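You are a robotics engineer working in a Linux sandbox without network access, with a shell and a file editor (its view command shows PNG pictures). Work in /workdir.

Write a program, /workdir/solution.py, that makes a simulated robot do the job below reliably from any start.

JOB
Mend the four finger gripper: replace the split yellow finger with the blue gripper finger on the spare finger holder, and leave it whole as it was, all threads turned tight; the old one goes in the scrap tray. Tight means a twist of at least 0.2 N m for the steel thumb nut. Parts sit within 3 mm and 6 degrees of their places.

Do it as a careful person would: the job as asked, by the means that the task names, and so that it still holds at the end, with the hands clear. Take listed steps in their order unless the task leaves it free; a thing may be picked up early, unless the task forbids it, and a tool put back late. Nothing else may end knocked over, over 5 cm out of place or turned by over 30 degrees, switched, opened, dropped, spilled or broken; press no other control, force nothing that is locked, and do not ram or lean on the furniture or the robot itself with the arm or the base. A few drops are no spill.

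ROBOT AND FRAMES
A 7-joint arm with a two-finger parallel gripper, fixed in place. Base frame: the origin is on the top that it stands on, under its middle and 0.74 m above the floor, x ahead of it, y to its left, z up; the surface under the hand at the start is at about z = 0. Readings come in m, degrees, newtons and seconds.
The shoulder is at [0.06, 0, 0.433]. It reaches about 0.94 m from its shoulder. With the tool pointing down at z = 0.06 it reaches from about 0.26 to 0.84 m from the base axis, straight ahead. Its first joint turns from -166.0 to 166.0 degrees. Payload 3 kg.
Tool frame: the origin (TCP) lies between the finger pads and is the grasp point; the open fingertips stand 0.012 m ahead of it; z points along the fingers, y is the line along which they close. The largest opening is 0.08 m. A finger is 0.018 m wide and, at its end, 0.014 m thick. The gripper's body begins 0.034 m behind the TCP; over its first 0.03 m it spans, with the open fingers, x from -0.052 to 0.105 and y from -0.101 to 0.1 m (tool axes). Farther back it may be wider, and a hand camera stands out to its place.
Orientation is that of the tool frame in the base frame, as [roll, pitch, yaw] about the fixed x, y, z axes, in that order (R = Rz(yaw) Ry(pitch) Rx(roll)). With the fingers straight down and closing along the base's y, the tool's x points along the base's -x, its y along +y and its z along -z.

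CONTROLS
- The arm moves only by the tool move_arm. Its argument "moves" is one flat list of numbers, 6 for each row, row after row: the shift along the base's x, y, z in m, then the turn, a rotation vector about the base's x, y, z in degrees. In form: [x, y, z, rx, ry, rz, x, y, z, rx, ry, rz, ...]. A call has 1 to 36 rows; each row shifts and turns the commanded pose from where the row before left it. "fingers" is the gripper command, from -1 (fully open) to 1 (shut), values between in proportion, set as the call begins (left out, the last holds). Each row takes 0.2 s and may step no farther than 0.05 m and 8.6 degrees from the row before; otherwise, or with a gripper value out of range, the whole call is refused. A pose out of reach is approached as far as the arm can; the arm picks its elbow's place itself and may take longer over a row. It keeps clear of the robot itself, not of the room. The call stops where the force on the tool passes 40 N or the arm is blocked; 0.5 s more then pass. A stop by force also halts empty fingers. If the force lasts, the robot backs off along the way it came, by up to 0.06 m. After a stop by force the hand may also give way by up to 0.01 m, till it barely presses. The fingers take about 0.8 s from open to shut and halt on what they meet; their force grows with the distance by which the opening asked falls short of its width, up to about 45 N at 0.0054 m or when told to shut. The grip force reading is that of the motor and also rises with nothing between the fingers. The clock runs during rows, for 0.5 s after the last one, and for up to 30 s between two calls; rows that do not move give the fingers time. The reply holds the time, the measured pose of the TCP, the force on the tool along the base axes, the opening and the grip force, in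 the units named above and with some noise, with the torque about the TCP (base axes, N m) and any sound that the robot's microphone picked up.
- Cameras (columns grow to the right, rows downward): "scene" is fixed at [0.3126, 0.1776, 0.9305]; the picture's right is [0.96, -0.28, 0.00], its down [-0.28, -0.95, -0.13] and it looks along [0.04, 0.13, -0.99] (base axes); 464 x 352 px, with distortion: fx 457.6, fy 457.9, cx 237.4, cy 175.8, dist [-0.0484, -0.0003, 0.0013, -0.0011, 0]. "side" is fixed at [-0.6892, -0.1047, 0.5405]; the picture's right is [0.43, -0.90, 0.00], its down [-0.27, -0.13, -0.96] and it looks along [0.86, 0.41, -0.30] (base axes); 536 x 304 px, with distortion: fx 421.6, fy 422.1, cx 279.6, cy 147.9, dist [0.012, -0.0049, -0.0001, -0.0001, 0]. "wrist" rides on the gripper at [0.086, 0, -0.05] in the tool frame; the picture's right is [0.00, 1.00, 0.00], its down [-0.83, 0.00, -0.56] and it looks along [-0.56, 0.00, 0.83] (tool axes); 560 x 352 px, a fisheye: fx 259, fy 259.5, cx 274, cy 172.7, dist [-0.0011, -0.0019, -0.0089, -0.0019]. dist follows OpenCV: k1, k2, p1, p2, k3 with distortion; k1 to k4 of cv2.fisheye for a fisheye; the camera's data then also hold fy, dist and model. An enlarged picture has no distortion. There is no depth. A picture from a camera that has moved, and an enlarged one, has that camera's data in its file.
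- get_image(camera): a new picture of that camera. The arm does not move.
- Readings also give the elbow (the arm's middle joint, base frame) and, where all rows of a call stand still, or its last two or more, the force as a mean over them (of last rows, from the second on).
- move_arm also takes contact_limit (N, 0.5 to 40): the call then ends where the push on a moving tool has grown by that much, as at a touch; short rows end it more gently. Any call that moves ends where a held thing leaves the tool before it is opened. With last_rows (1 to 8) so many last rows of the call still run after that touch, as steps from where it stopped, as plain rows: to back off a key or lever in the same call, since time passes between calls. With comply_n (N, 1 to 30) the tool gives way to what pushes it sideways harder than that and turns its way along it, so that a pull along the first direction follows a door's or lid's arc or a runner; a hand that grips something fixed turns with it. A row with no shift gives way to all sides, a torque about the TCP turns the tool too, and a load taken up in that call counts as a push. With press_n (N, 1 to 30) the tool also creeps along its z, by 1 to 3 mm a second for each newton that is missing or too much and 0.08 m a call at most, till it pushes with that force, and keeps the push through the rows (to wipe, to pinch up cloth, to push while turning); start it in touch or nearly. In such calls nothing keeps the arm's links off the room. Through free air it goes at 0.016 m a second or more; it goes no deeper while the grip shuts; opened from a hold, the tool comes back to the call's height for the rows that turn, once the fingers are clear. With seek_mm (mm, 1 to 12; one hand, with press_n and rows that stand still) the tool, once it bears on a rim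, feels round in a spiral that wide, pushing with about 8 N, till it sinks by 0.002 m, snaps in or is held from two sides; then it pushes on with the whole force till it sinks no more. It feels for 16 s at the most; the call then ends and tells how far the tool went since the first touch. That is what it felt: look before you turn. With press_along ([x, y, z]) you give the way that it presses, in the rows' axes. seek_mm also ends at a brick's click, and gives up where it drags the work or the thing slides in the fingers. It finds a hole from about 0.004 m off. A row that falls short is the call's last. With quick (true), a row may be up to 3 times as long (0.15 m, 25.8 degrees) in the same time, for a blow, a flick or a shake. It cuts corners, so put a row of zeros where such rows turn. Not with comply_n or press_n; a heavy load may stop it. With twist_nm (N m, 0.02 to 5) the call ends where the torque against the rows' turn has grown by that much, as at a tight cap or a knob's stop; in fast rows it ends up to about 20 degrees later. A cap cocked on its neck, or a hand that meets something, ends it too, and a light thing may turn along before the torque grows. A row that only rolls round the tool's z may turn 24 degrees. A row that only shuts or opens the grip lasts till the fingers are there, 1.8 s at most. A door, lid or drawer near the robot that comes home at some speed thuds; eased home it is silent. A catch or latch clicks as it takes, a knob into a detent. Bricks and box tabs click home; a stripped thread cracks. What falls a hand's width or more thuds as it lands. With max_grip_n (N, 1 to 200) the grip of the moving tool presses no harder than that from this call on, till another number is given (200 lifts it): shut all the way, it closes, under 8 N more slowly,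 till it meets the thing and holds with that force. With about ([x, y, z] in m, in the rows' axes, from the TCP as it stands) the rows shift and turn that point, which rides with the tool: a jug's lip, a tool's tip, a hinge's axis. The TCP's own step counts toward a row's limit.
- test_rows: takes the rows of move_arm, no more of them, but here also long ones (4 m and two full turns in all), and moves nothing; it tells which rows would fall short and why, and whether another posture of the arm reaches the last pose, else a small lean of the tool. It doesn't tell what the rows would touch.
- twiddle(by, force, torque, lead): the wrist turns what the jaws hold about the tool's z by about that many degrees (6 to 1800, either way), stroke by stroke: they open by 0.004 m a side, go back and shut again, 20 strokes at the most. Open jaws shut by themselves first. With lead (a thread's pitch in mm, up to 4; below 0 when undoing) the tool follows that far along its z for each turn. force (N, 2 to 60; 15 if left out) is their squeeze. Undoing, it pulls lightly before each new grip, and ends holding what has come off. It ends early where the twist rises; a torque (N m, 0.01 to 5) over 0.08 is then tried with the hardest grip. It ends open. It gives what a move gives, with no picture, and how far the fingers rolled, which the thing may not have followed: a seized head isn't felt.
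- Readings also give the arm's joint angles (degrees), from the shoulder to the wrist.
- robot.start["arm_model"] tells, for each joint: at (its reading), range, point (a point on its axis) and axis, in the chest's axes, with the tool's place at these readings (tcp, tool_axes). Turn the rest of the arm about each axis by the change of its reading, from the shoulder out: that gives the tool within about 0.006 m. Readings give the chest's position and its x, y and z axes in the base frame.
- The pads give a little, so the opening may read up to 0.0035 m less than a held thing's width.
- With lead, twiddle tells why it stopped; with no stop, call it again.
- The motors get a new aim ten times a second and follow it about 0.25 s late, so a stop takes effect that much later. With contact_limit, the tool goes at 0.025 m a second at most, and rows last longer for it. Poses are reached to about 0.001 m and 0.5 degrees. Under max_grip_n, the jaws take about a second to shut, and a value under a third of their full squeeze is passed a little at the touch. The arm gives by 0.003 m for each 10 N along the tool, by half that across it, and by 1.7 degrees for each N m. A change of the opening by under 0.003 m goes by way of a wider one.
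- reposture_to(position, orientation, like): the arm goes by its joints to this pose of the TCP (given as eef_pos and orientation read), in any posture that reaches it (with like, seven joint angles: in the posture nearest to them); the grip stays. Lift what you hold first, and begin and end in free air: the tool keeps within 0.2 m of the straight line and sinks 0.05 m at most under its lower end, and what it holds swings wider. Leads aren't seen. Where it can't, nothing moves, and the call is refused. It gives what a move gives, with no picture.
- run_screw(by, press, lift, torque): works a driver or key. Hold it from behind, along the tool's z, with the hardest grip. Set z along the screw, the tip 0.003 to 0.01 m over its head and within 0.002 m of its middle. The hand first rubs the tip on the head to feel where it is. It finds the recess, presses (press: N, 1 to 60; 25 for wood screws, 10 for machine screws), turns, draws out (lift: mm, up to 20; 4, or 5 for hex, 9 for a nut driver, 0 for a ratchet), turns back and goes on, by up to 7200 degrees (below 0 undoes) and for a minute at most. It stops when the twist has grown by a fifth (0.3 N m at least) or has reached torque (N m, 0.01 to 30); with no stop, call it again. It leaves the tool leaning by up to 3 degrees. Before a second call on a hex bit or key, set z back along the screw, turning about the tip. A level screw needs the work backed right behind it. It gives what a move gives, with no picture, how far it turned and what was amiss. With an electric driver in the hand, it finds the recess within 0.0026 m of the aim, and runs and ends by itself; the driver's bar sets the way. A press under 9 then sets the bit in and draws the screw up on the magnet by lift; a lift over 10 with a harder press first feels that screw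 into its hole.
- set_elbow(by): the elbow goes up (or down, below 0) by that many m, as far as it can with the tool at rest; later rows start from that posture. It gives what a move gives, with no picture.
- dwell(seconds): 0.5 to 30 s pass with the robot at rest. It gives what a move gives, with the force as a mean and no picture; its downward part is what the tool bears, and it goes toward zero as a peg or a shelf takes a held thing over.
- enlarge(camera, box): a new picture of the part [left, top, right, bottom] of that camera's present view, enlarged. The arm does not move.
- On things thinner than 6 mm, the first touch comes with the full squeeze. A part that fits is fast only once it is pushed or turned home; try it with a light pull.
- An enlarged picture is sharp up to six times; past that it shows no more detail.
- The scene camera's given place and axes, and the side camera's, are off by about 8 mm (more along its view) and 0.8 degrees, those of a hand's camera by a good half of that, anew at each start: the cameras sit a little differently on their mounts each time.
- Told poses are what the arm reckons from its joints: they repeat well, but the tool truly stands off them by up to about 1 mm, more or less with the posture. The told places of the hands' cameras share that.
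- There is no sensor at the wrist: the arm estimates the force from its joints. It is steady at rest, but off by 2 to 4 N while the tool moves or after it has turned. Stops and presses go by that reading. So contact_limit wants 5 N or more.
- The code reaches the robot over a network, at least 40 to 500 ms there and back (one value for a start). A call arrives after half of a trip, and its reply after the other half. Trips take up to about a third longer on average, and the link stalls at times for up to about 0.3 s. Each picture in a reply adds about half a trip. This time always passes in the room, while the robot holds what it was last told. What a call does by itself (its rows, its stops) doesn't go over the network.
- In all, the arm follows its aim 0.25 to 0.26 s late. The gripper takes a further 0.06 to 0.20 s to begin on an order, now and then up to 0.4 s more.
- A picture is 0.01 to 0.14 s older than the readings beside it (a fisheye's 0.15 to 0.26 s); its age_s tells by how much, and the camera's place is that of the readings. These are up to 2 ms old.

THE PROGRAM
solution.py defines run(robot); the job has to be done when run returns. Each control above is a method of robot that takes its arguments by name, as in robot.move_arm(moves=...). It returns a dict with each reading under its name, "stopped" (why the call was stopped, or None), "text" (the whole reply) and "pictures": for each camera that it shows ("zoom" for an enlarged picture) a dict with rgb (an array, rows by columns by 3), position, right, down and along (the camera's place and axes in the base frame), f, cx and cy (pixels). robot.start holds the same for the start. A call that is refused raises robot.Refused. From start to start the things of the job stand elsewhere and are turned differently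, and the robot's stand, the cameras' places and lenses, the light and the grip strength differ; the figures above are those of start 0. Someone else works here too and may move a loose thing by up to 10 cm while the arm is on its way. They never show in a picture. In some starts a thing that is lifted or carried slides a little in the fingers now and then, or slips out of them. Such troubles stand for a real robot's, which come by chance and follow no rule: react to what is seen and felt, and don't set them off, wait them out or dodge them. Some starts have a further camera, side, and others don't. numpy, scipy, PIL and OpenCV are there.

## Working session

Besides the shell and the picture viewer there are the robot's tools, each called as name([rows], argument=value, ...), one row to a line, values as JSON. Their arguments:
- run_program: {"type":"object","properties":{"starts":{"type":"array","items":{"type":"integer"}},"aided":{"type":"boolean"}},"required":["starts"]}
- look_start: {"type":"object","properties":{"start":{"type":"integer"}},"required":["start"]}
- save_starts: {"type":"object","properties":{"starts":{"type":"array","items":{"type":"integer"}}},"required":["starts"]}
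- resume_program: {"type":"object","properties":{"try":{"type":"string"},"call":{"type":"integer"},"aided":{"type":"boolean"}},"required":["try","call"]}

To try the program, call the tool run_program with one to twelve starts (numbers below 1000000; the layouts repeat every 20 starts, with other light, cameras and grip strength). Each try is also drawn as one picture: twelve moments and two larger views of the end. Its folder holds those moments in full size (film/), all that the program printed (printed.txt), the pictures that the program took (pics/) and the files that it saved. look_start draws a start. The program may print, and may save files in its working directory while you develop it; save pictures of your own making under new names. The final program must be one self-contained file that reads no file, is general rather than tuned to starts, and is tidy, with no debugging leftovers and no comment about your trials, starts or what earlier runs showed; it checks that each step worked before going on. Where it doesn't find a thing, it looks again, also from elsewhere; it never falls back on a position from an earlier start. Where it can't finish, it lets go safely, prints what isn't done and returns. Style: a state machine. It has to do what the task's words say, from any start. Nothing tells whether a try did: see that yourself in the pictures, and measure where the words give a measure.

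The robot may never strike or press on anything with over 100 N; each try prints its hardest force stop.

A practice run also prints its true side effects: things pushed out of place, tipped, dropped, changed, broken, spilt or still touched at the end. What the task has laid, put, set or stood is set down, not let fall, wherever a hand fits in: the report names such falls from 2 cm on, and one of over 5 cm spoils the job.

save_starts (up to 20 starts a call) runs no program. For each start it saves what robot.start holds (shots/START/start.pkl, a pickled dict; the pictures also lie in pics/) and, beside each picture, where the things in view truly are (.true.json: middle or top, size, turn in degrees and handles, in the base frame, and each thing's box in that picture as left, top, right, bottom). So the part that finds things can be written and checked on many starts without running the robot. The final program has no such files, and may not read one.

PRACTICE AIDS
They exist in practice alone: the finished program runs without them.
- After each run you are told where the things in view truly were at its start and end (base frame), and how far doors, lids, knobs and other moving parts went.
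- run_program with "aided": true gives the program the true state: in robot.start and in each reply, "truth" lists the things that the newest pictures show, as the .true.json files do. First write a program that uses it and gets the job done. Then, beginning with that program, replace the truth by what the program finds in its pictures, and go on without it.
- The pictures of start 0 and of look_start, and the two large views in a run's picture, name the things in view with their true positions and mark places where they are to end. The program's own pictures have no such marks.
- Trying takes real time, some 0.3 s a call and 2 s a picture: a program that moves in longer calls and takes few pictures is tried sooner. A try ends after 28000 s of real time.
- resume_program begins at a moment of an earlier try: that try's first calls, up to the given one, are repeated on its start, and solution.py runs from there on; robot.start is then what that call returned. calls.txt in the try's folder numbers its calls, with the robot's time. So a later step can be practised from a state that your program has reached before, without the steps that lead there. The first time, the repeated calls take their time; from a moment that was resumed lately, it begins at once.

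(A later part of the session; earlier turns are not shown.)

```bash
cd /workdir && ls && wc -l src/*.py && cat dryall.sh && cat build.py
```

```text
build.py
d1.txt
d2.txt
dev
dry.py
dryall.sh
mont.py
pics
runs
shots
solution.py
src
src_0440
start0
t1.py
t10.py
t11.py
t12.py
t13.py
t14.py
t15.py
t16.py
t17.py
t18.py
t19.py
t2.py
t20.py
t21.py
t22.py
t23.py
t24.py
t25.py
t26.py
t27.py
t28.py
t29.py
t3.py
t30.py
t31.py
t4.py
t40.py
t41.py
t42.py
t43.py
t44.py
t45.py
t46.py
t47.py
t5.py
t6.py
t7.py
t8.py
t9.py
tr.py
v
  118 src/10_geom.py
   71 src/20_kin.py
  161 src/30_shapes.py
  213 src/40_vision.py
  135 src/45_finding.py
   59 src/50_parts.py
  106 src/55_arm.py
  184 src/60_pilot.py
  216 src/65_eyes.py
  146 src/70_plans.py
  376 src/80_job.py
 1785 total
export OMP_NUM_THREADS=1 OPENBLAS_NUM_THREADS=1; timeout 560 python3 dry.py 1 2 3 4 5 6 7 8 9 10 > d1.txt 2>&1 & timeout 560 python3 dry.py 11 12 13 14 15 16 17 18 19 0 > d2.txt 2>&1; wait; cat d1.txt d2.txt | grep -v Done | sed 's/the arm has no way to get there/noway/g'
"""build.py [final] | [extra=file] [snap=path] [code=...]"""
import sys,glob,base64,os
s=''.join(open(f).read() for f in sorted(glob.glob('src/*.py')))
a=dict(x.split('=',1) if '=' in x else (x,1) for x in sys.argv[1:])
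if 'final' not in a:
    s+=open('dev/shim.py').read()
    if 'snap' in a:
        f=glob.glob(a['snap']+'*.snap'); f.sort(key=os.path.getmtime); f=f[-1]; n,st=os.path.basename(f)[1:-5].split('_',1)
        s+='SNAP=%r; SNAP_N=%d; SNAP_STATE=%r\n'%(base64.b64encode(open(f,'rb').read()).decode(),int(n),st); print(f,int(n),st)
    if 'extra' in a: s+=open(a['extra']).read()
    if 'code' in a: s+=a['code']+'\n'
open('solution.py','w').write(s); compile(s,'solution.py','exec')
```

```bash
cd /workdir && cat src/00*.py src/10_geom.py src/20_kin.py src/30_shapes.py
```

```text
"""Mends the four finger gripper: takes it apart, scraps the split finger, fits the spare, closes it again."""

import copy
from contextlib import suppress
from dataclasses import dataclass
from functools import cached_property, lru_cache
from itertools import islice, product
from operator import itemgetter

import cv2
import numpy as np
from scipy import ndimage
from scipy.spatial import ConvexHull
from scipy.spatial.transform import Rotation

UP = np.array([0.0, 0.0, 1.0])
SAME = np.eye(4)
HEAD = itemgetter(0)


class Trouble(Exception):
    """A step did not work out."""


class Slipped(Trouble):
    """The held part has left the jaws."""


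# ---------------------------------------------------------------- geometry

def pose(position=(0, 0, 0), turn=(0, 0, 0)):
    """4 x 4 transform from a position and a rotation vector in degrees."""
    matrix = np.eye(4)
    matrix[:3, :3] = Rotation.from_rotvec(turn, degrees=True).as_matrix()
    matrix[:3, 3] = position
    return matrix


def yawed(degrees, position=(0, 0, 0)):
    return pose(position, (0, 0, degrees))


def hand_pose(position, yaw, lean=0.0):
    """Tool pointing down, its camera towards `yaw` and raised by `lean`."""
    return yawed(yaw, position) @ pose(turn=(180, 0, 0)) @ pose(turn=(0, lean, 0))


def raised(matrix, height):
    return pose(height * UP) @ matrix


def at_height(matrix, z):
    return raised(matrix, z - matrix[2, 3])


def inverse(matrix):
    return np.linalg.inv(matrix)


def apply(matrix, points):
    return np.asarray(points, float) @ matrix[:3, :3].T + matrix[:3, 3]


def heading(vector):
    return np.degrees(np.arctan2(vector[1], vector[0]))


def spun(matrix, degrees):
    """Turned about the vertical through its own origin."""
    return yawed(degrees, matrix[:3, 3]) @ pose(-matrix[:3, 3]) @ matrix


def tilt_of(matrix):
    return np.degrees(np.arccos(np.clip(matrix[2, 2], -1, 1)))


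def levelled(place):
    """Upright, by the least turn."""
    axis = np.cross(place[:3, 2], UP)
    return pose(place[:3, 3], unit(axis) * tilt_of(place)) @ pose(-place[:3, 3]) @ place


def wrap(degrees, period=360.0):
    return (degrees + period / 2) % period - period / 2


def difference(a, b):
    """Shift (m) and turn (rotation vector, degrees) that lead from pose a to pose b."""
    turn = Rotation.from_matrix(b[:3, :3] @ a[:3, :3].T).as_rotvec(degrees=True)
    return b[:3, 3] - a[:3, 3], turn


def apart(a, b):
    """Level distance between two poses."""
    return np.linalg.norm(a[:2, 3] - b[:2, 3])


def between(a, b, stride, swing):
    """Poses after a up to b, at most `stride` m and `swing` degrees apart."""
    shift, turn = difference(a, b)
    count = int(max(1, np.ceil(np.linalg.norm(shift) / stride), np.ceil(np.linalg.norm(turn) / swing)))
    steps = []
    for share in np.arange(1, count + 1) / count:
        step = pose(turn=turn * share) @ a
        step[:3, 3] = a[:3, 3] + shift * share
        steps.append(step)
    return steps


def along(poses, stride, swing):
    steps = []
    for a, b in zip(poses, poses[1:]):
        steps += between(a, b, stride, swing)
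    return steps


def unit(vectors):
    return vectors / np.maximum(np.linalg.norm(vectors, axis=-1, keepdims=True), 1e-12)


# ---------------------------------------------------------------- arm model

LINK = 0.06


class Kinematics:
    """The arm's joints, for many postures at once."""

    def __init__(self, start):
        model, chest = start["arm_model"], np.array(start["chest position"])
        self.rest = np.array(model["at"])
        self.low, self.high = np.array(model["range"], float).T
        self.low[3] = max(self.low[3], 42)      # a straighter elbow leaves no reach in hand
        self.points = np.array(model["point"]) + chest
        self.axes = unit(np.array(model["axis"]))
        self.cross = np.array([np.cross(np.eye(3), axis) for axis in self.axes])
        self.tool = pose(np.array(model["tcp"]) + chest)
        self.tool[:3, :3] = Rotation.from_matrix(np.array(model["tool_axes"]).T).as_matrix()

    def forward(self, joints):
        """Tool poses, points on the joint axes, and the axes."""
        angles = np.radians(joints - self.rest)[:, :, None, None]
        turns = np.eye(3) + np.sin(angles) * self.cross + (1 - np.cos(angles)) * (self.cross @ self.cross)
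        frame = np.tile(np.eye(4), (len(joints), 1, 1))
        points, axes = [], []
        for i, point in enumerate(self.points):
            points.append(frame[:, :3, :3] @ point + frame[:, :3, 3])
            axes.append(frame[:, :3, :3] @ self.axes[i])
            frame[:, :3, :3] = frame[:, :3, :3] @ turns[:, i]
            frame[:, :3, 3] = points[-1] - frame[:, :3, :3] @ point
        return frame @ self.tool, np.stack(points, 1), np.stack(axes, 1)

    def links(self, joints):
        """Middles of balls, LINK in radius, that cover elbow, forearm and wrist."""
        _, points, axes = self.forward(joints)
        elbow, wrist, flange = points[:, 3], points[:, 4], points[:, 6]
        bulge = wrist + 0.075 * axes[:, 5]
        return np.stack([points[:, 2], elbow + 0.06 * axes[:, 3], elbow - 0.06 * axes[:, 3], wrist, bulge, bulge - 0.1 * axes[:, 4],
                         wrist - 0.2 * axes[:, 4] + 0.03 * axes[:, 5], flange - 0.11 * axes[:, 6]], 1)

    def tool_at(self, joints):
        return self.forward(joints[None])[0][0]

    def solve(self, joints, goal, rounds):
        """Go to `goal` by the least joint motion, as the robot does. Also tells which postures got there."""
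        for _ in range(rounds):
            tool, points, axes = self.forward(joints)
            turn = Rotation.from_matrix(goal[:3, :3] @ tool[:, :3, :3].transpose(0, 2, 1)).as_rotvec()
            error = np.hstack([goal[:3, 3] - tool[:, :3, 3], turn])
            columns = np.concatenate([np.cross(axes, tool[:, None, :3, 3] - points), axes], 2)
            gram = columns.transpose(0, 2, 1) @ columns + 1e-5 * np.eye(6)
            step = (columns @ np.linalg.solve(gram, error[:, :, None]))[:, :, 0]
            joints = joints + np.degrees(step * np.minimum(1, 0.4 / (np.abs(step).max(1, keepdims=True) + 1e-9)))
        return joints, np.abs(error).max(1) < 0.004

    def postures(self, goal):
        """A spread of all postures that reach `goal`."""
        random, middle = np.random.default_rng(0), (self.low + self.high) / 2
        joints = random.uniform(self.low, self.high, (250, 7))
        for rounds, copies, slack in ((25, 4, 40), (8, 4, 15), (8, 0, 0)):
            joints, reached = self.solve(joints, goal, rounds)
            joints = wrap(joints - middle) + middle
            joints = joints[reached & (self.margin(joints) > -slack)]
            joints = joints[np.unique(np.round(joints / (10 + slack)), axis=0, return_index=True)[1]]
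            joints = np.vstack([joints, *(random.normal(joints, slack) for _ in range(copies))])
        return joints

    def margin(self, joints):
        return np.minimum(joints - self.low, self.high - joints).min(1)


# ---------------------------------------------------------------- shapes

def oblong(x, y, corner=0.0, middle=(0, 0)):
    """Outline of a rectangle with half sides x and y and rounded corners."""
    angles = np.radians([a + b for a in (0, 90, 180, 270) for b in ((0, 30, 60, 90) if corner else (45,))])
    signs = np.repeat([(1, 1), (-1, 1), (-1, -1), (1, -1)], len(angles) // 4, axis=0)
    return middle + signs * (x - corner, y - corner) + corner * np.c_[np.cos(angles), np.sin(angles)]


def circle(radius, middle=(0, 0), count=24):
    angles = np.linspace(0, 2 * np.pi, count, endpoint=False)
    return middle + radius * np.c_[np.cos(angles), np.sin(angles)]


def level(outline, *heights):
    """The outline laid at each height: an edge, or the corners of a prism."""
    return np.vstack([np.c_[outline, np.full(len(outline), z)] for z in heights])


def box(xs, ys, zs):
    return np.array([(x, y, z) for x in xs for y in ys for z in zs])


class Shape:
    """Convex solids, with the sharp edges and round flanks by which a camera can tell their pose."""

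    def __init__(self, solids, edges=(), flanks=(), spacing=0.002):
        hulls = [ConvexHull(corners) for corners in solids]
        self.corners = [hull.points[hull.vertices] for hull in hulls]
        self.planes = [np.unique(hull.equations.round(6), axis=0) for hull in hulls]
        self.vertices = np.vstack(self.corners)
        self.triangles = np.vstack([hull.points[hull.simplices] for hull in hulls])
        self.extent = self.vertices.min(0), self.vertices.max(0)
        points, tangents = [np.zeros((0, 3))], [np.zeros((0, 3))]
        for loop in edges:
            for a, b in zip(loop, np.roll(loop, -1, 0)):
                count = int(max(1, round(np.linalg.norm(b - a) / spacing)))
                points.append(a + (b - a) * (np.arange(count)[:, None] + 0.5) / count)
                tangents.append(np.tile(unit(b - a), (count, 1)))
        self.edges, self.tangents = np.vstack(points), np.vstack(tangents)
        self.flanks = np.vstack([np.zeros((0, 6)), *flanks])

    def bottom(self, place):
        return apply(place, self.vertices)[:, 2].min()

    def middle(self, place):
        return apply(place, np.mean(self.extent, 0))

    @lru_cache(maxsize=None)
    def cloud(self, spacing):
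        """Points spread over the surface."""
        points = []
        for a, b, c in self.triangles:
            count = int(max(np.linalg.norm([b - a, c - a, c - b], axis=1)) / spacing) + 1
            i, j = np.array([(i, j) for i in range(count + 1) for j in range(count + 1 - i)]).T / count
            points.append(a + i[:, None] * (b - a) + j[:, None] * (c - a))
        points = np.vstack(points)
        spread = points[np.unique(np.round(points / spacing), axis=0, return_index=True)[1]]
        return np.vstack([spread, self.vertices])

    def gap(self, points, within=0.03):
        """Least distance from the points to the shape, up to `within`; below 0 inside."""
        near = points[((points > self.extent[0] - within) & (points < self.extent[1] + within)).all(1)]
        if not len(near):
            return within
        return min((near @ planes[:, :3].T + planes[:, 3]).max(1).min(initial=within) for planes in self.planes)

    def hides(self, points, eye, slack):
        """Which points lie behind the shape, grown by `slack`, as seen from the eye."""
        hidden = np.zeros(len(points), bool)
        for planes in self.planes:
            height = points @ planes[:, :3].T + planes[:, 3] - slack
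            rise = (eye - points) @ planes[:, :3].T + 1e-12
            crossing = -height / rise
            hidden |= np.where(rise < 0, crossing, 0).max(1, initial=0) < np.where(rise > 0, crossing, 1).min(1, initial=1)
        return hidden


def flank(outline, *heights):
    """Outermost points of an upright round wall, each with its outward normal."""
    normals = circle(1.0, count=60)
    points = level(outline[np.argmax(normals @ outline.T, 1)], *heights)
    return np.hstack([points, level(normals, *np.zeros(len(heights)))])


def cross_outline(length, corner):
    block, bar = oblong(0.040, 0.045, 0.006), oblong(length, 0.017, corner)
    quarter = np.vstack([bar[:4], [(0.040, 0.017)], block[:4]])
    half = np.vstack([quarter, quarter[::-1] * (-1, 1)])
    return np.vstack([half, -half]), block, bar


# The gripper to be mended, in its own frame: x along the studs' line, z up from the table.
SLOTS = [(x, y) for x in (-0.020, 0.020) for y in (-0.025, 0.025)]
STUDS = [(-0.068, 0.0), (0.068, 0.0)]
POCKET_Z, BODY_Z, PLATE_Z, SPACER_Z, NUT_Z, STUD_Z = 0.066, 0.072, 0.076, 0.085, 0.0975, 0.103


def make_plate():
    outline, block, bar = cross_outline(0.102, 0.006)
    holes = [oblong(0.0115, 0.0096, middle=(x, 1.008 * y)) for x, y in SLOTS]
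    holes += [circle(0.0045, stud, 12) for stud in STUDS]
    return Shape([level(part, -0.004, 0.004) for part in (block, bar)],
                 [level(loop, z) for loop in [outline, *holes] for z in (-0.004, 0.004)], spacing=0.003)


def make_body():
    outline, block, bar = cross_outline(0.080, 0.008)
    solids = [level(block, 0.05, BODY_Z), level(bar, 0.05, BODY_Z), level(circle(0.04, count=12), 0, 0.05),
              box((-0.047, 0.047), (-0.047, 0.047), (0, 0.012)), *PORT.corners]
    pockets = [oblong(0.0135, 0.0135, middle=slot) for slot in SLOTS]
    return Shape(solids, [level(loop, BODY_Z) for loop in [outline, *pockets]])


def make_finger():
    """Standing on its flange, the bellows towards +x."""
    def section(z, count):
        front, side = (np.interp(z, (0.012, 0.055, 0.092), sizes) for sizes in ((0.0087, 0.0083, 0.0048), (0.0105, 0.0101, 0.0075)))
        angles = np.linspace(-np.pi / 2, np.pi / 2, count)
        belly = np.c_[(front + 0.002) * np.cos(angles) - 0.002, side * np.sin(angles)]
        return np.vstack([(-0.008, 0.0004 - side), belly, (-0.008, side - 0.0004)])

    corner = np.array([(0.013, 0.008), (0.0118, 0.0118), (0.008, 0.013)])
    flange = np.vstack([apply(yawed(turn), level(corner, 0))[:, :2] for turn in (0, 90, 180, 270)])
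    stem = [level(section(z, 7), z) for z in (0.006, 0.055, 0.094)] + [level(oblong(0.004, 0.004, middle=(-0.004, 0)), 0.098)]
    beads = [flank(section(z, 41), z - 0.001, z + 0.001) for z in np.linspace(0.0118, 0.0923, 8)]
    return Shape([level(flange, 0, 0.006), np.vstack(stem)], [level(flange, 0), level(flange, 0.006)], beads)


PORT = Shape([box((-0.018, -0.002), (0.03, 0.058), (0.015, 0.04))])
PLATE, BODY, FINGER = make_plate(), make_body(), make_finger()
BODY_TOP = Shape([level(outline, BODY_Z - 0.001, 0.08) for outline in cross_outline(0.102, 0.006)[1:]])
STUD = Shape([level(circle(0.004, count=12), BODY_Z, STUD_Z)], [level(circle(0.003, count=12), STUD_Z)],
             [flank(circle(0.004, count=60), *np.linspace(0.083, 0.1, 6))])
NUT = Shape([level(circle(0.013, count=12), -0.0025, 0.0075), level(circle(0.008, count=12), -0.0075, 0)],
            [level(circle(radius), z) for radius, z in ((0.0125, 0.0075), (0.0051, 0.0075), (0.0129, -0.002), (0.0081, -0.0075))],
            [flank(circle(0.01295, count=60), -0.001, 0.002, 0.005)])
SPACER = Shape([level(circle(0.0101, count=12), -0.005, 0.005)],
               [level(circle(radius), side * z) for radius, z in ((0.0101, 0.0042), (0.00455, 0.005)) for side in (-1, 1)],
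               [flank(circle(0.0101, count=60), -0.002, 0.002)])
TRAY_FLOOR = 0.004
TRAY = Shape([level(oblong(0.075, 0.055, 0.008), 0, TRAY_FLOOR),
              *(box((side * 0.071, side * 0.075), (-0.052, 0.052), (0, 0.03)) for side in (-1, 1)),
              *(box((-0.072, 0.072), (side * 0.051, side * 0.055), (0, 0.03)) for side in (-1, 1))],
             [level(oblong(0.075, 0.055, 0.008), 0.03)], spacing=0.006)
LEAFLET = Shape([np.vstack([box((-0.6, 0.6), (0, -0.4), (0,)), box((-0.6, 0.6), (-0.175, -0.4), (0.27,))])])
STAND = Shape([box((-0.2, 0.148), (-0.222, 0.222), (0, 0.102))])

# The robot's own hand, in the tool frame; a jaw is given for the opening 0.
PALM = Shape([box((-0.019, 0.019), (-0.102, 0.102), (-0.034, -0.06)), box((-0.03, 0.03), (-0.102, 0.102), (-0.06, -0.105)),
              box((-0.053, -0.02), (-0.016, 0.016), (-0.044, -0.082)), box((0.074, 0.106), (-0.0135, 0.0135), (-0.042, -0.075)),
              np.vstack([box((0.02, 0.03), (-0.012, 0.012), (-0.085, -0.105)), box((0.075, 0.09), (-0.012, 0.012), (-0.06, -0.08))]),
              level(circle(0.052, count=12), -0.1, -0.2)])
JAW = Shape([box((-0.009, 0.009), (0, 0.014), (-0.012, 0.012)),
             np.vstack([box((-0.009, 0.009), (0.004, 0.015), (-0.008,)), box((-0.0105, 0.0105), (0.01, 0.029), (-0.034,))])])


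def jaws(tool, opening):
    return [(JAW, tool @ yawed(turn) @ pose((0, opening / 2, 0))) for turn in (0, 180)]cat: 'src/00*.py': No such file or directory
```

```bash
cd /workdir && cat src/40_vision.py src/45_finding.py src/50_parts.py
```

```text
# ---------------------------------------------------------------- pictures

class View:
    """A picture with its camera's pose, and with `screens`: things that ride in front of the camera."""

    def __init__(self, picture, frame=None, screens=()):
        self.rgb = np.asarray(picture["rgb"])
        self.size = np.array(self.rgb.shape[1::-1])
        if frame is None:
            frame = pose(picture["position"])
            frame[:3, :3] = Rotation.from_matrix(np.array([picture[axis] for axis in ("right", "down", "along")]).T).as_matrix()
        self.frame, self.screens = frame, list(screens)
        self.focal = np.array([picture["f"], picture.get("fy", picture["f"])])
        self.centre = np.array([picture["cx"], picture["cy"]])
        self.fisheye = picture.get("model") == "fisheye"
        self.lens = np.array(picture.get("dist", np.zeros(5)), float)
        self.blurs = {}

    def relative_to(self, origin):
        view, back = copy.copy(self), inverse(origin)
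        view.frame, view.screens = back @ self.frame, [(shape, back @ place) for shape, place in self.screens]
        return view

    @property
    def eye(self):
        return self.frame[:3, 3]

    def spread(self, angle):
        """Distance from the picture's centre, in focal lengths, at this angle off the camera's axis."""
        if self.fisheye:
            return angle * np.polyval([*self.lens[::-1], 1], angle ** 2)
        return np.tan(angle) * np.polyval([*self.lens[1::-1], 1], np.tan(angle) ** 2)

    def project(self, points):
        x, y, z = np.moveaxis((points - self.eye) @ self.frame[:3, :3], -1, 0)
        radius = np.hypot(x, y) + 1e-12
        length = self.spread(np.minimum(np.arctan2(radius, z), 1.4 if self.fisheye else 1.1))
        return np.stack([x, y], -1) * (length / radius)[..., None] * self.focal + self.centre

    def ray(self, pixel):
        offset = (pixel - self.centre) / self.focal
        angles = np.linspace(0, 1.1, 500)
        angle = np.interp(np.linalg.norm(offset), self.spread(angles), angles)
        return self.frame[:3, :3] @ np.r_[np.sin(angle) * unit(offset), np.cos(angle)]

    def spot(self, pixel, z):
        """The point at height z that the pixel shows."""
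        ray = self.ray(pixel)
        return self.eye + ray * (z - self.eye[2]) / min(ray[2], -0.05)

    def scale(self, point):
        """Pixels to a metre at this point."""
        return np.linalg.norm(np.diff(self.project(point + np.outer([0, 0.001], self.frame[:3, 0])), axis=0)) / 0.001

    def paint(self, things, grow=0):
        """Mask of the pixels that the things cover."""
        mask = np.zeros(self.size[::-1], np.uint8)
        for shape, place in things:
            pixels = np.rint(8 * self.project(apply(place, shape.vertices))).astype(np.int32)
            for corners in np.split(pixels, np.cumsum([len(corners) for corners in shape.corners])[:-1]):
                cv2.fillConvexPoly(mask, cv2.convexHull(corners), 1, cv2.LINE_8, 3)
        return grown(mask, grow)

    @cached_property
    def shades(self):
        """For each pixel: the logarithms of red over green and of blue over green."""
        red, green, blue = cv2.split(np.log(cv2.GaussianBlur(self.rgb.astype(np.float32), (0, 0), 0.8) + 6))
        return np.dstack([red - green, blue - green])

    def shows(self, pixels, border=3):
        inside = ((pixels > border) & (pixels < self.size - 1 - border)).all(-1)
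        if self.fisheye:
            inside &= np.linalg.norm(pixels - self.centre, axis=-1) < self.focal[0]
        return inside

    def hidden(self, points, screens, slack):
        hidden = np.zeros(len(points), bool)
        for shape, place in screens:
            back = inverse(place)
            hidden |= shape.hides(apply(back, points), apply(back, self.eye), slack)
        return hidden

    def blurred(self, sigma):
        key = round(2 * np.log2(max(sigma, 0.7)))
        if key not in self.blurs:
            self.blurs[key] = cv2.GaussianBlur(np.sqrt(self.rgb.astype(np.float32) + 10), (0, 0), 2 ** (key / 2))
        return self.blurs[key]


def grown(mask, pixels):
    return cv2.dilate(mask.astype(np.uint8), np.ones((2 * int(pixels) + 1,) * 2, np.uint8)) > 0


def sample(image, pixels):
    grid = pixels.reshape(len(pixels), -1, 2).astype(np.float32)
    values = cv2.remap(image, grid, None, cv2.INTER_LINEAR, borderMode=cv2.BORDER_REPLICATE)
    return values.reshape(pixels.shape[:-1] + image.shape[2:])


def visible_edges(view, things, screens):
    """Points on the edges and outlines of the things that the view shows, with their directions."""
    points, tangents = [], []
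    for shape, place in things:
        flanks, normals = apply(place, shape.flanks[:, :3]), shape.flanks[:, 3:] @ place[:3, :3].T
        rays = unit(flanks - view.eye)
        grazing = np.abs((rays * normals).sum(1)) < 0.06 * np.linalg.norm(np.cross(rays, place[:3, 2]), axis=1)
        points += [apply(place, shape.edges), flanks[grazing]]
        tangents += [shape.tangents @ place[:3, :3].T, unit(np.cross(rays, normals)[grazing])]
    points, tangents = np.vstack(points), np.vstack(tangents)
    keep = view.shows(view.project(points)) & (np.abs((unit(points - view.eye) * tangents).sum(1)) < 0.95)
    points, tangents = points[keep], tangents[keep]
    keep = ~view.hidden(points, things, -0.0005) & ~view.hidden(points, screens, -0.0003) & ~view.hidden(points, view.screens, 0.001)
    return points[keep], tangents[keep]


OFFSETS = np.linspace(-1, 1, 41)


def edge_profiles(view, things, screens, origin, reach):
    """For each edge point, the contrast found across it within `reach`, and how the point answers to
    a shift and turn of the things (6 columns) and of the camera (6 columns)."""
    points, tangents = visible_edges(view, things, screens)
    if len(points) < 2:
        return np.zeros((0, len(OFFSETS))), np.zeros((0, 12)), np.zeros(0)
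    across = unit(np.cross(tangents, points - view.eye))
    pixels = view.project(points)
    lengthwise = unit(view.project(points + 1e-4 * tangents) - pixels)
    normal = lengthwise[:, ::-1] * (1, -1)
    scale = ((view.project(points + 1e-4 * across) - pixels) * normal).sum(1) / 1e-4
    blur = max(0.7, np.median(np.abs(scale)) * reach / 20)
    line = pixels[:, None] + (scale * reach)[:, None, None] * OFFSETS[:, None] * normal[:, None]
    image, step, side = view.blurred(blur), blur * normal[:, None], 2 * blur * lengthwise[:, None]
    change = sum(sample(image, line + k * side + step) - sample(image, line + k * side - step) for k in (-1, 0, 1)) / 3
    drift = (sample(image, line + side / 2) - sample(image, line - side / 2))
    contrast = np.maximum(np.linalg.norm(change, axis=2) - np.linalg.norm(drift, axis=2), 0) * view.shows(line)
    axes = view.frame[:3, :3]
    answer = np.hstack([across, np.cross(points - origin, across), -across @ axes, -np.cross(points - view.eye, across) @ axes])
    answer[:, [3, 4, 5, 9, 10, 11]] *= np.pi / 180
    return contrast, answer, 1 / np.abs(scale)


def best_shift(contrast, answer, reach):
    """The change, in units of its likely size, that lays the most edge points on edges."""
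    strength = np.pad(contrast / (contrast + 1.0), ((0, 0), (1, 1)))
    rows, random = np.arange(len(strength)), np.random.default_rng(0)
    tries = np.vstack([np.zeros(answer.shape[1]), random.uniform(-1, 1, (2500, answer.shape[1]))])
    for spread in (0.2, 0.1, 0.05, 0.02):
        columns = np.clip(np.rint((tries @ answer.T / reach + 1) * (len(OFFSETS) - 1) / 2) + 1, 0, len(OFFSETS) + 1)
        score = strength[rows, columns.astype(int)].mean(1) * (1 - 0.03 * (tries ** 2).sum(1))
        best = tries[np.argsort(-score)[:20]]
        tries = np.vstack([best, np.repeat(best, 30, 0) + spread * random.normal(size=(600, answer.shape[1]))])
    return best[0]


def nearest_edges(contrast, reach):
    """How far from each point the likeliest edge lies, and how clear it is."""
    peaks = (contrast[:, 1:-1] > contrast[:, :-2]) & (contrast[:, 1:-1] >= contrast[:, 2:])
    clear = peaks * contrast[:, 1:-1] / (contrast[:, 1:-1] + 0.4)
    column = np.argmax(clear * np.exp(-2 * OFFSETS[1:-1] ** 2), 1)
    rows = np.arange(len(contrast))
    before, at, after = (contrast[rows, column + k] for k in (0, 1, 2))
    between_samples = np.clip((after - before) / (2 * (2 * at - before - after) + 1e-9), -0.5, 0.5)
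    return reach * (OFFSETS[column + 1] + between_samples * (OFFSETS[1] - OFFSETS[0])), clear[rows, column]


def fit(parts, place, views, doubt, screens=(), camera_doubt=(0, 0)):
    """Pose at which the edges of the parts (shapes with poses relative to `place`) match the views.

    `doubt` tells how far `place` may be off along and about the base axes (m, degrees); with
    `camera_doubt` the camera's mount is corrected too. Also gives the share of the edges that was found.
    """
    doubt = np.r_[doubt, np.repeat(camera_doubt, 3)]
    free, total = doubt > 0, np.zeros(np.count_nonzero(doubt))
    reach, searched = None, 0
    for remaining in range(7, -1, -1):
        things = [(shape, place @ offset) for shape, offset in parts]

        def measure(distance):
            found = [edge_profiles(view, things, screens, place[:3, 3], distance) for view in views]
            contrast, answer, pixel = (np.concatenate(column) for column in zip(*found))
            return contrast, answer[:, free] * doubt[free], pixel

        if reach is None:
            _, answer, pixel = measure(0.002)
            if len(answer) < 12:
                return place, 0.0
            finest = max(0.0007, 2.5 * np.median(pixel))
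            reach = first = max(finest, 1.2 * np.percentile(np.linalg.norm(answer, axis=1), 90))
        contrast, answer, pixel = measure(reach)
        if len(answer) < 12:
            return place, 0.0
        distance, clear = nearest_edges(contrast, reach)
        noise = np.hypot(0.00015, 0.6 * pixel)
        if remaining == 0:
            return place, float(np.mean((clear > 0.45) & (np.abs(distance) < 2 * noise)))
        if searched < 2 and reach > 1.5 * finest:
            change = best_shift(contrast, answer * reach / first, reach) * reach / first
            searched += 1
        else:
            change = np.zeros(len(total))
            for _ in range(6):
                weight = clear ** 2 / (noise ** 2 + (distance - answer @ change) ** 2) / 4
                normal = (answer.T * weight) @ answer + np.eye(len(total))
                change = np.linalg.solve(normal, (answer.T * weight) @ distance - total)
        total += change
        step = np.zeros(12)
        step[free] = change * doubt[free]
        place = pose(place[:3, 3] + step[:3], step[3:6]) @ pose(-place[:3, 3]) @ place
        for view in views:
            view.frame = view.frame @ pose(step[6:9], step[9:])
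        reach = max(finest, reach / 2.5)


# ---------------------------------------------------------------- finding things by colour

def greenish_shade(view):
    """A first guess at the table's shade in this view."""
    shades = view.shades.reshape(-1, 2)
    return np.median(shades[np.argsort(shades[:, 0] + 0.3 * shades[:, 1])[:len(shades) // 4]], 0)


def colours(view, table):
    """Masks of the colours in the view, told by how they differ from the table's shade."""
    red, blue = np.moveaxis(view.shades - table, -1, 0)
    green, light = np.hypot(red, blue) < 0.08, view.rgb[..., 1]
    masks = {"table": green & (light > 0.35 * np.percentile(np.r_[light[green], 0], 85)), "blue": (blue - red > 0.2) & (blue > 0.12),
             "red": (red > 0.6) & (red + 2 * blue > 0), "yellow": (red > 0.25) & (red - blue > 0.62) & (red + 2 * blue <= 0)}
    return {**masks, "plain": ~np.any(list(masks.values()), 0)}


def highlights(view, width):
    """Mask of the patches, narrower than `width` pixels, that are lighter than what is around them."""
    grey = cv2.GaussianBlur(view.rgb.mean(2).astype(np.float32), (0, 0), 0.8)
    return grey > 1.3 * cv2.morphologyEx(grey, cv2.MORPH_OPEN, np.ones((int(width) | 1,) * 2, np.uint8)) + 8


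def blobs(mask, least):
    """Middles and areas of the mask's patches, the largest first."""
    _, _, stats, middles = cv2.connectedComponentsWithStats(mask.astype(np.uint8))
    areas = stats[1:, cv2.CC_STAT_AREA]
    return [(middles[1 + i], areas[i]) for i in np.argsort(-areas) if areas[i] >= least]


def slot_pose(slot):
    return yawed(90 * np.sign(slot[1]), (*slot, POCKET_Z))


def find_gripper(view):
    """Score (up to 1), rough pose and split finger's slot for the best match of the whole gripper in the view."""
    masks = {name: cv2.GaussianBlur(mask.astype(np.float32), (0, 0), 1.0) for name, mask in colours(view, greenish_shade(view)).items()}
    stem = np.array([(x, y, z) for x, y in circle(0.005, count=3) for z in np.linspace(0.025, 0.09, 5)])
    tabs = level(np.array(list(product((-0.095, -0.085, -0.05, 0.05, 0.085, 0.095), (-0.011, 0.011)))), 0.08)
    around = level(np.array([*product((-0.095, 0.095), (-0.045, 0.045)), (-0.125, 0), (0.125, 0)]), 0.08)
    random, best = np.random.default_rng(0), (0.0, None, None)
    for (pixel, _), split in product(blobs(masks["yellow"] > 0.5, 8)[:12], [slot for slot in SLOTS if slot[1] > 0]):
        samples = [(apply(slot_pose(slot), stem), "yellow" if slot == split else "blue") for slot in SLOTS]
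        samples += [(tabs, "plain"), (around, "table")]
        tries = np.c_[random.normal(view.spot(pixel, 0.125)[:2], 0.012, (1500, 2)), random.uniform(-np.pi, np.pi, 1500)]
        for spread in (0.004, 0.002, 0.001, 0):
            cos, sin, shares = np.cos(tries[:, 2:]), np.sin(tries[:, 2:]), []
            for points, colour in samples:
                x, y, z = (points - (*split, 0)).T
                placed = np.stack([tries[:, :1] + cos * x - sin * y, tries[:, 1:2] + sin * x + cos * y, z + 0 * cos], -1)
                pixels = view.project(placed)
                shares.append((sample(masks[colour], pixels) * view.shows(pixels)).mean(1))
            score = np.mean(np.sqrt(shares), 0) ** 2
            x, y, yaw = tries[np.argmax(score)]
            tries = np.repeat(tries[np.argsort(-score)[:20]], 25, 0) + random.normal(size=(500, 3)) * spread * (1, 1, 25)
        if score.max() > best[0]:
            best = (score.max(), yawed(np.degrees(yaw), (x, y, 0)) @ pose((-split[0], -split[1], 0)), split)
    return best


def coloured(shape, place):
    """What shows the thing's own colour. Of a steel nut that is only the top: its flanks mirror the table."""
    if shape is NUT:
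        place = raised(np.diag([1, 1, 0, 1]) @ place, apply(place, shape.vertices)[:, 2].max() - 0.001)
    return [(shape, place)]


class Match:
    """Tells how well a shape's outline fits the patch of its colour in a view; `skip` masks what can't be judged."""

    def __init__(self, view, shape, colour, skip):
        self.view, self.shape, self.colour, self.judged = view, shape, colour, ~skip

    def __call__(self, place):
        inside = self.view.paint([(self.shape, place)])
        rim = grown(inside, max(2, 0.004 * self.view.scale(place[:3, 3]))) & ~inside & self.judged
        if self.shape is NUT:
            inside = self.view.paint(coloured(self.shape, place))
        seen = inside & self.judged
        if seen.sum() < max(6, 0.15 * inside.sum()):
            return 0.24
        return self.colour[seen].mean() - self.colour[rim].sum() / (rim.sum() + 1)


def climb(score, place, stride, swing):
    """Shifts and spins the place for as long as its score grows."""
    best = score(place)
    for size in (1.0, 1.0, 0.5, 0.5, 0.25):
        for step in [*np.eye(3), *-np.eye(3)] if swing else [*np.eye(3)[:2], *-np.eye(3)[:2]]:
            trial = pose((*(size * stride * step[:2]), 0)) @ spun(place, size * swing * step[2])
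            if (value := score(trial)) > best:
                best, place = value, trial
    return best, place


class TableMap:
    """Where bare table has been seen around the gripper, in the gripper's frame."""

    CELL, HALF = 0.005, 120

    def __init__(self, base):
        self.base = base
        steps = np.arange(-self.HALF, self.HALF + 1) * self.CELL
        self.points = apply(base, np.dstack([*np.meshgrid(steps, steps), np.zeros((len(steps),) * 2)]))
        self.votes = np.zeros(self.points.shape[:2])

    def add(self, view, table):
        pixels = view.project(self.points)
        self.votes += sample(table.astype(np.float32), pixels) * view.shows(pixels)

    def bare(self):
        bare = ndimage.binary_opening(ndimage.binary_closing(self.votes > 0.8), iterations=2)
        patches = ndimage.label(bare)[0]
        near = patches[self.HALF - 30:self.HALF + 30, self.HALF - 30:self.HALF + 30]
        return patches == np.bincount(near[near > 0], minlength=2).argmax()

    def room(self, points):
        """Distance from each point to the nearest place not known as bare table."""
        distance = ndimage.distance_transform_edt(np.pad(self.bare()[1:-1, 1:-1], 1)) * self.CELL
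        cells = np.clip(np.rint(apply(inverse(self.base), points)[..., :2] / self.CELL).astype(int) + self.HALF, 0, 2 * self.HALF)
        return distance[cells[..., 1], cells[..., 0]]

    def leaflet(self):
        """Pose of the leaflet's foot: the straight border of the table on that long side of the gripper where it is nearer."""
        bare, columns, borders = self.bare(), np.arange(self.HALF - 36, self.HALF + 37), []
        for side in (-1, 1):
            strip = bare[self.HALF::side, columns]
            depth = (len(strip) - np.argmax(strip[::-1], 0)) * self.CELL * strip.any(0)
            x = (columns - self.HALF) * self.CELL
            lines = np.array(list(product(np.arange(-0.3, 0.3, 0.01), np.arange(0.07, 0.6, 0.003))))
            slope, middle = lines[np.argmax(np.exp(-((lines[:, :1] * x + lines[:, 1:] - depth) / 0.006) ** 2).sum(1))]
            borders.append((middle, yawed(np.degrees(np.arctan(side * slope)) + 90 * (side + 1), (0, side * middle, 0))))
        return self.base @ min(borders, key=HEAD)[1]


# ---------------------------------------------------------------- the parts

@dataclass(frozen=True, eq=False)
class Kind:
    shape: Shape
    colour: str
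    rests: tuple            # ways in which it can lie, each with the turn about the vertical after which it looks the same
    holds: tuple = ()       # where to grip it: point, closing direction (None if round), width, cost
    entry: float = 0.0      # height over its seat at which it has to find its way in
    lean: float = 17.0      # of the hand that carries it
    rise: float = 0.0       # of the grasp point over the hold, for a grip with the jaws' tips
    squeeze: float = 30.0


ON_SIDE, OVERTURNED = pose(turn=(0, 90, 0)), pose(turn=(0, 180, 0))
FINGER_RESTS = ((SAME, 360), *((pose(turn=(0, 94, 0)) @ yawed(roll), 360) for roll in (0, 90, 180, 270)))
FINGER_HOLDS = (((-0.001, 0, 0.079), (1, 0, 0), 0.015, 0.0), ((-0.002, 0, 0.079), (0, 1, 0), 0.018, 1.0))
BLUE_FINGER = Kind(FINGER, "blue", FINGER_RESTS, FINGER_HOLDS, 0.006, lean=10.0)
YELLOW_FINGER = Kind(FINGER, "yellow", FINGER_RESTS, FINGER_HOLDS, 0.006, lean=10.0)
RETAINER = Kind(PLATE, "plain", ((SAME, 180),), tuple(((x, 0, 0), (0, 1, 0), 0.034, 0.0) for x in (-0.064, 0.064)),
                0.092, lean=7.0, squeeze=200.0)
RED_SPACER = Kind(SPACER, "red", ((SAME, 0), (ON_SIDE, 180)), (((0, 0, 0), None, 0.02, 0.0),), 0.023, lean=17.0, rise=0.0095)
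THUMB_NUT = Kind(NUT, "plain", ((SAME, 0), (ON_SIDE, 360), (OVERTURNED, 0)), (((0, 0, 0.002), None, 0.0256, 0.0),), 0.013, lean=14.0, rise=0.008)
SCRAP_TRAY = Kind(TRAY, "red", ((SAME, 180),))


@dataclass(eq=False)
class Part:
    name: str
    kind: Kind
    layer: int = 0              # parts of a higher layer hold those of a lower one down
    seat: np.ndarray = None     # its place on the gripper
    place: np.ndarray = None    # where it was last known to be
    lost: bool = False
    threaded: bool = False
    tight: bool = False
    tries: int = 0

    @property
    def shape(self):
        return self.kind.shape

    @property
    def round(self):
        return self.kind.rests[0][1] == 0

    @property
    def mounted(self):
        """On the gripper, at its seat or on the way to it."""
        if self.place is None or self.seat is None:
            return False
        return apart(self.place, self.seat) < 0.015 and self.place[2, 3] > self.seat[2, 3] - 0.005 and tilt_of(self.place) < 35

    @property
    def seated(self):
        shift, turn = difference(self.seat, self.place)
        return np.abs(shift).max() < 0.0025 and tilt_of(self.place) < 5 and (self.round or abs(turn[2]) < 5)
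```

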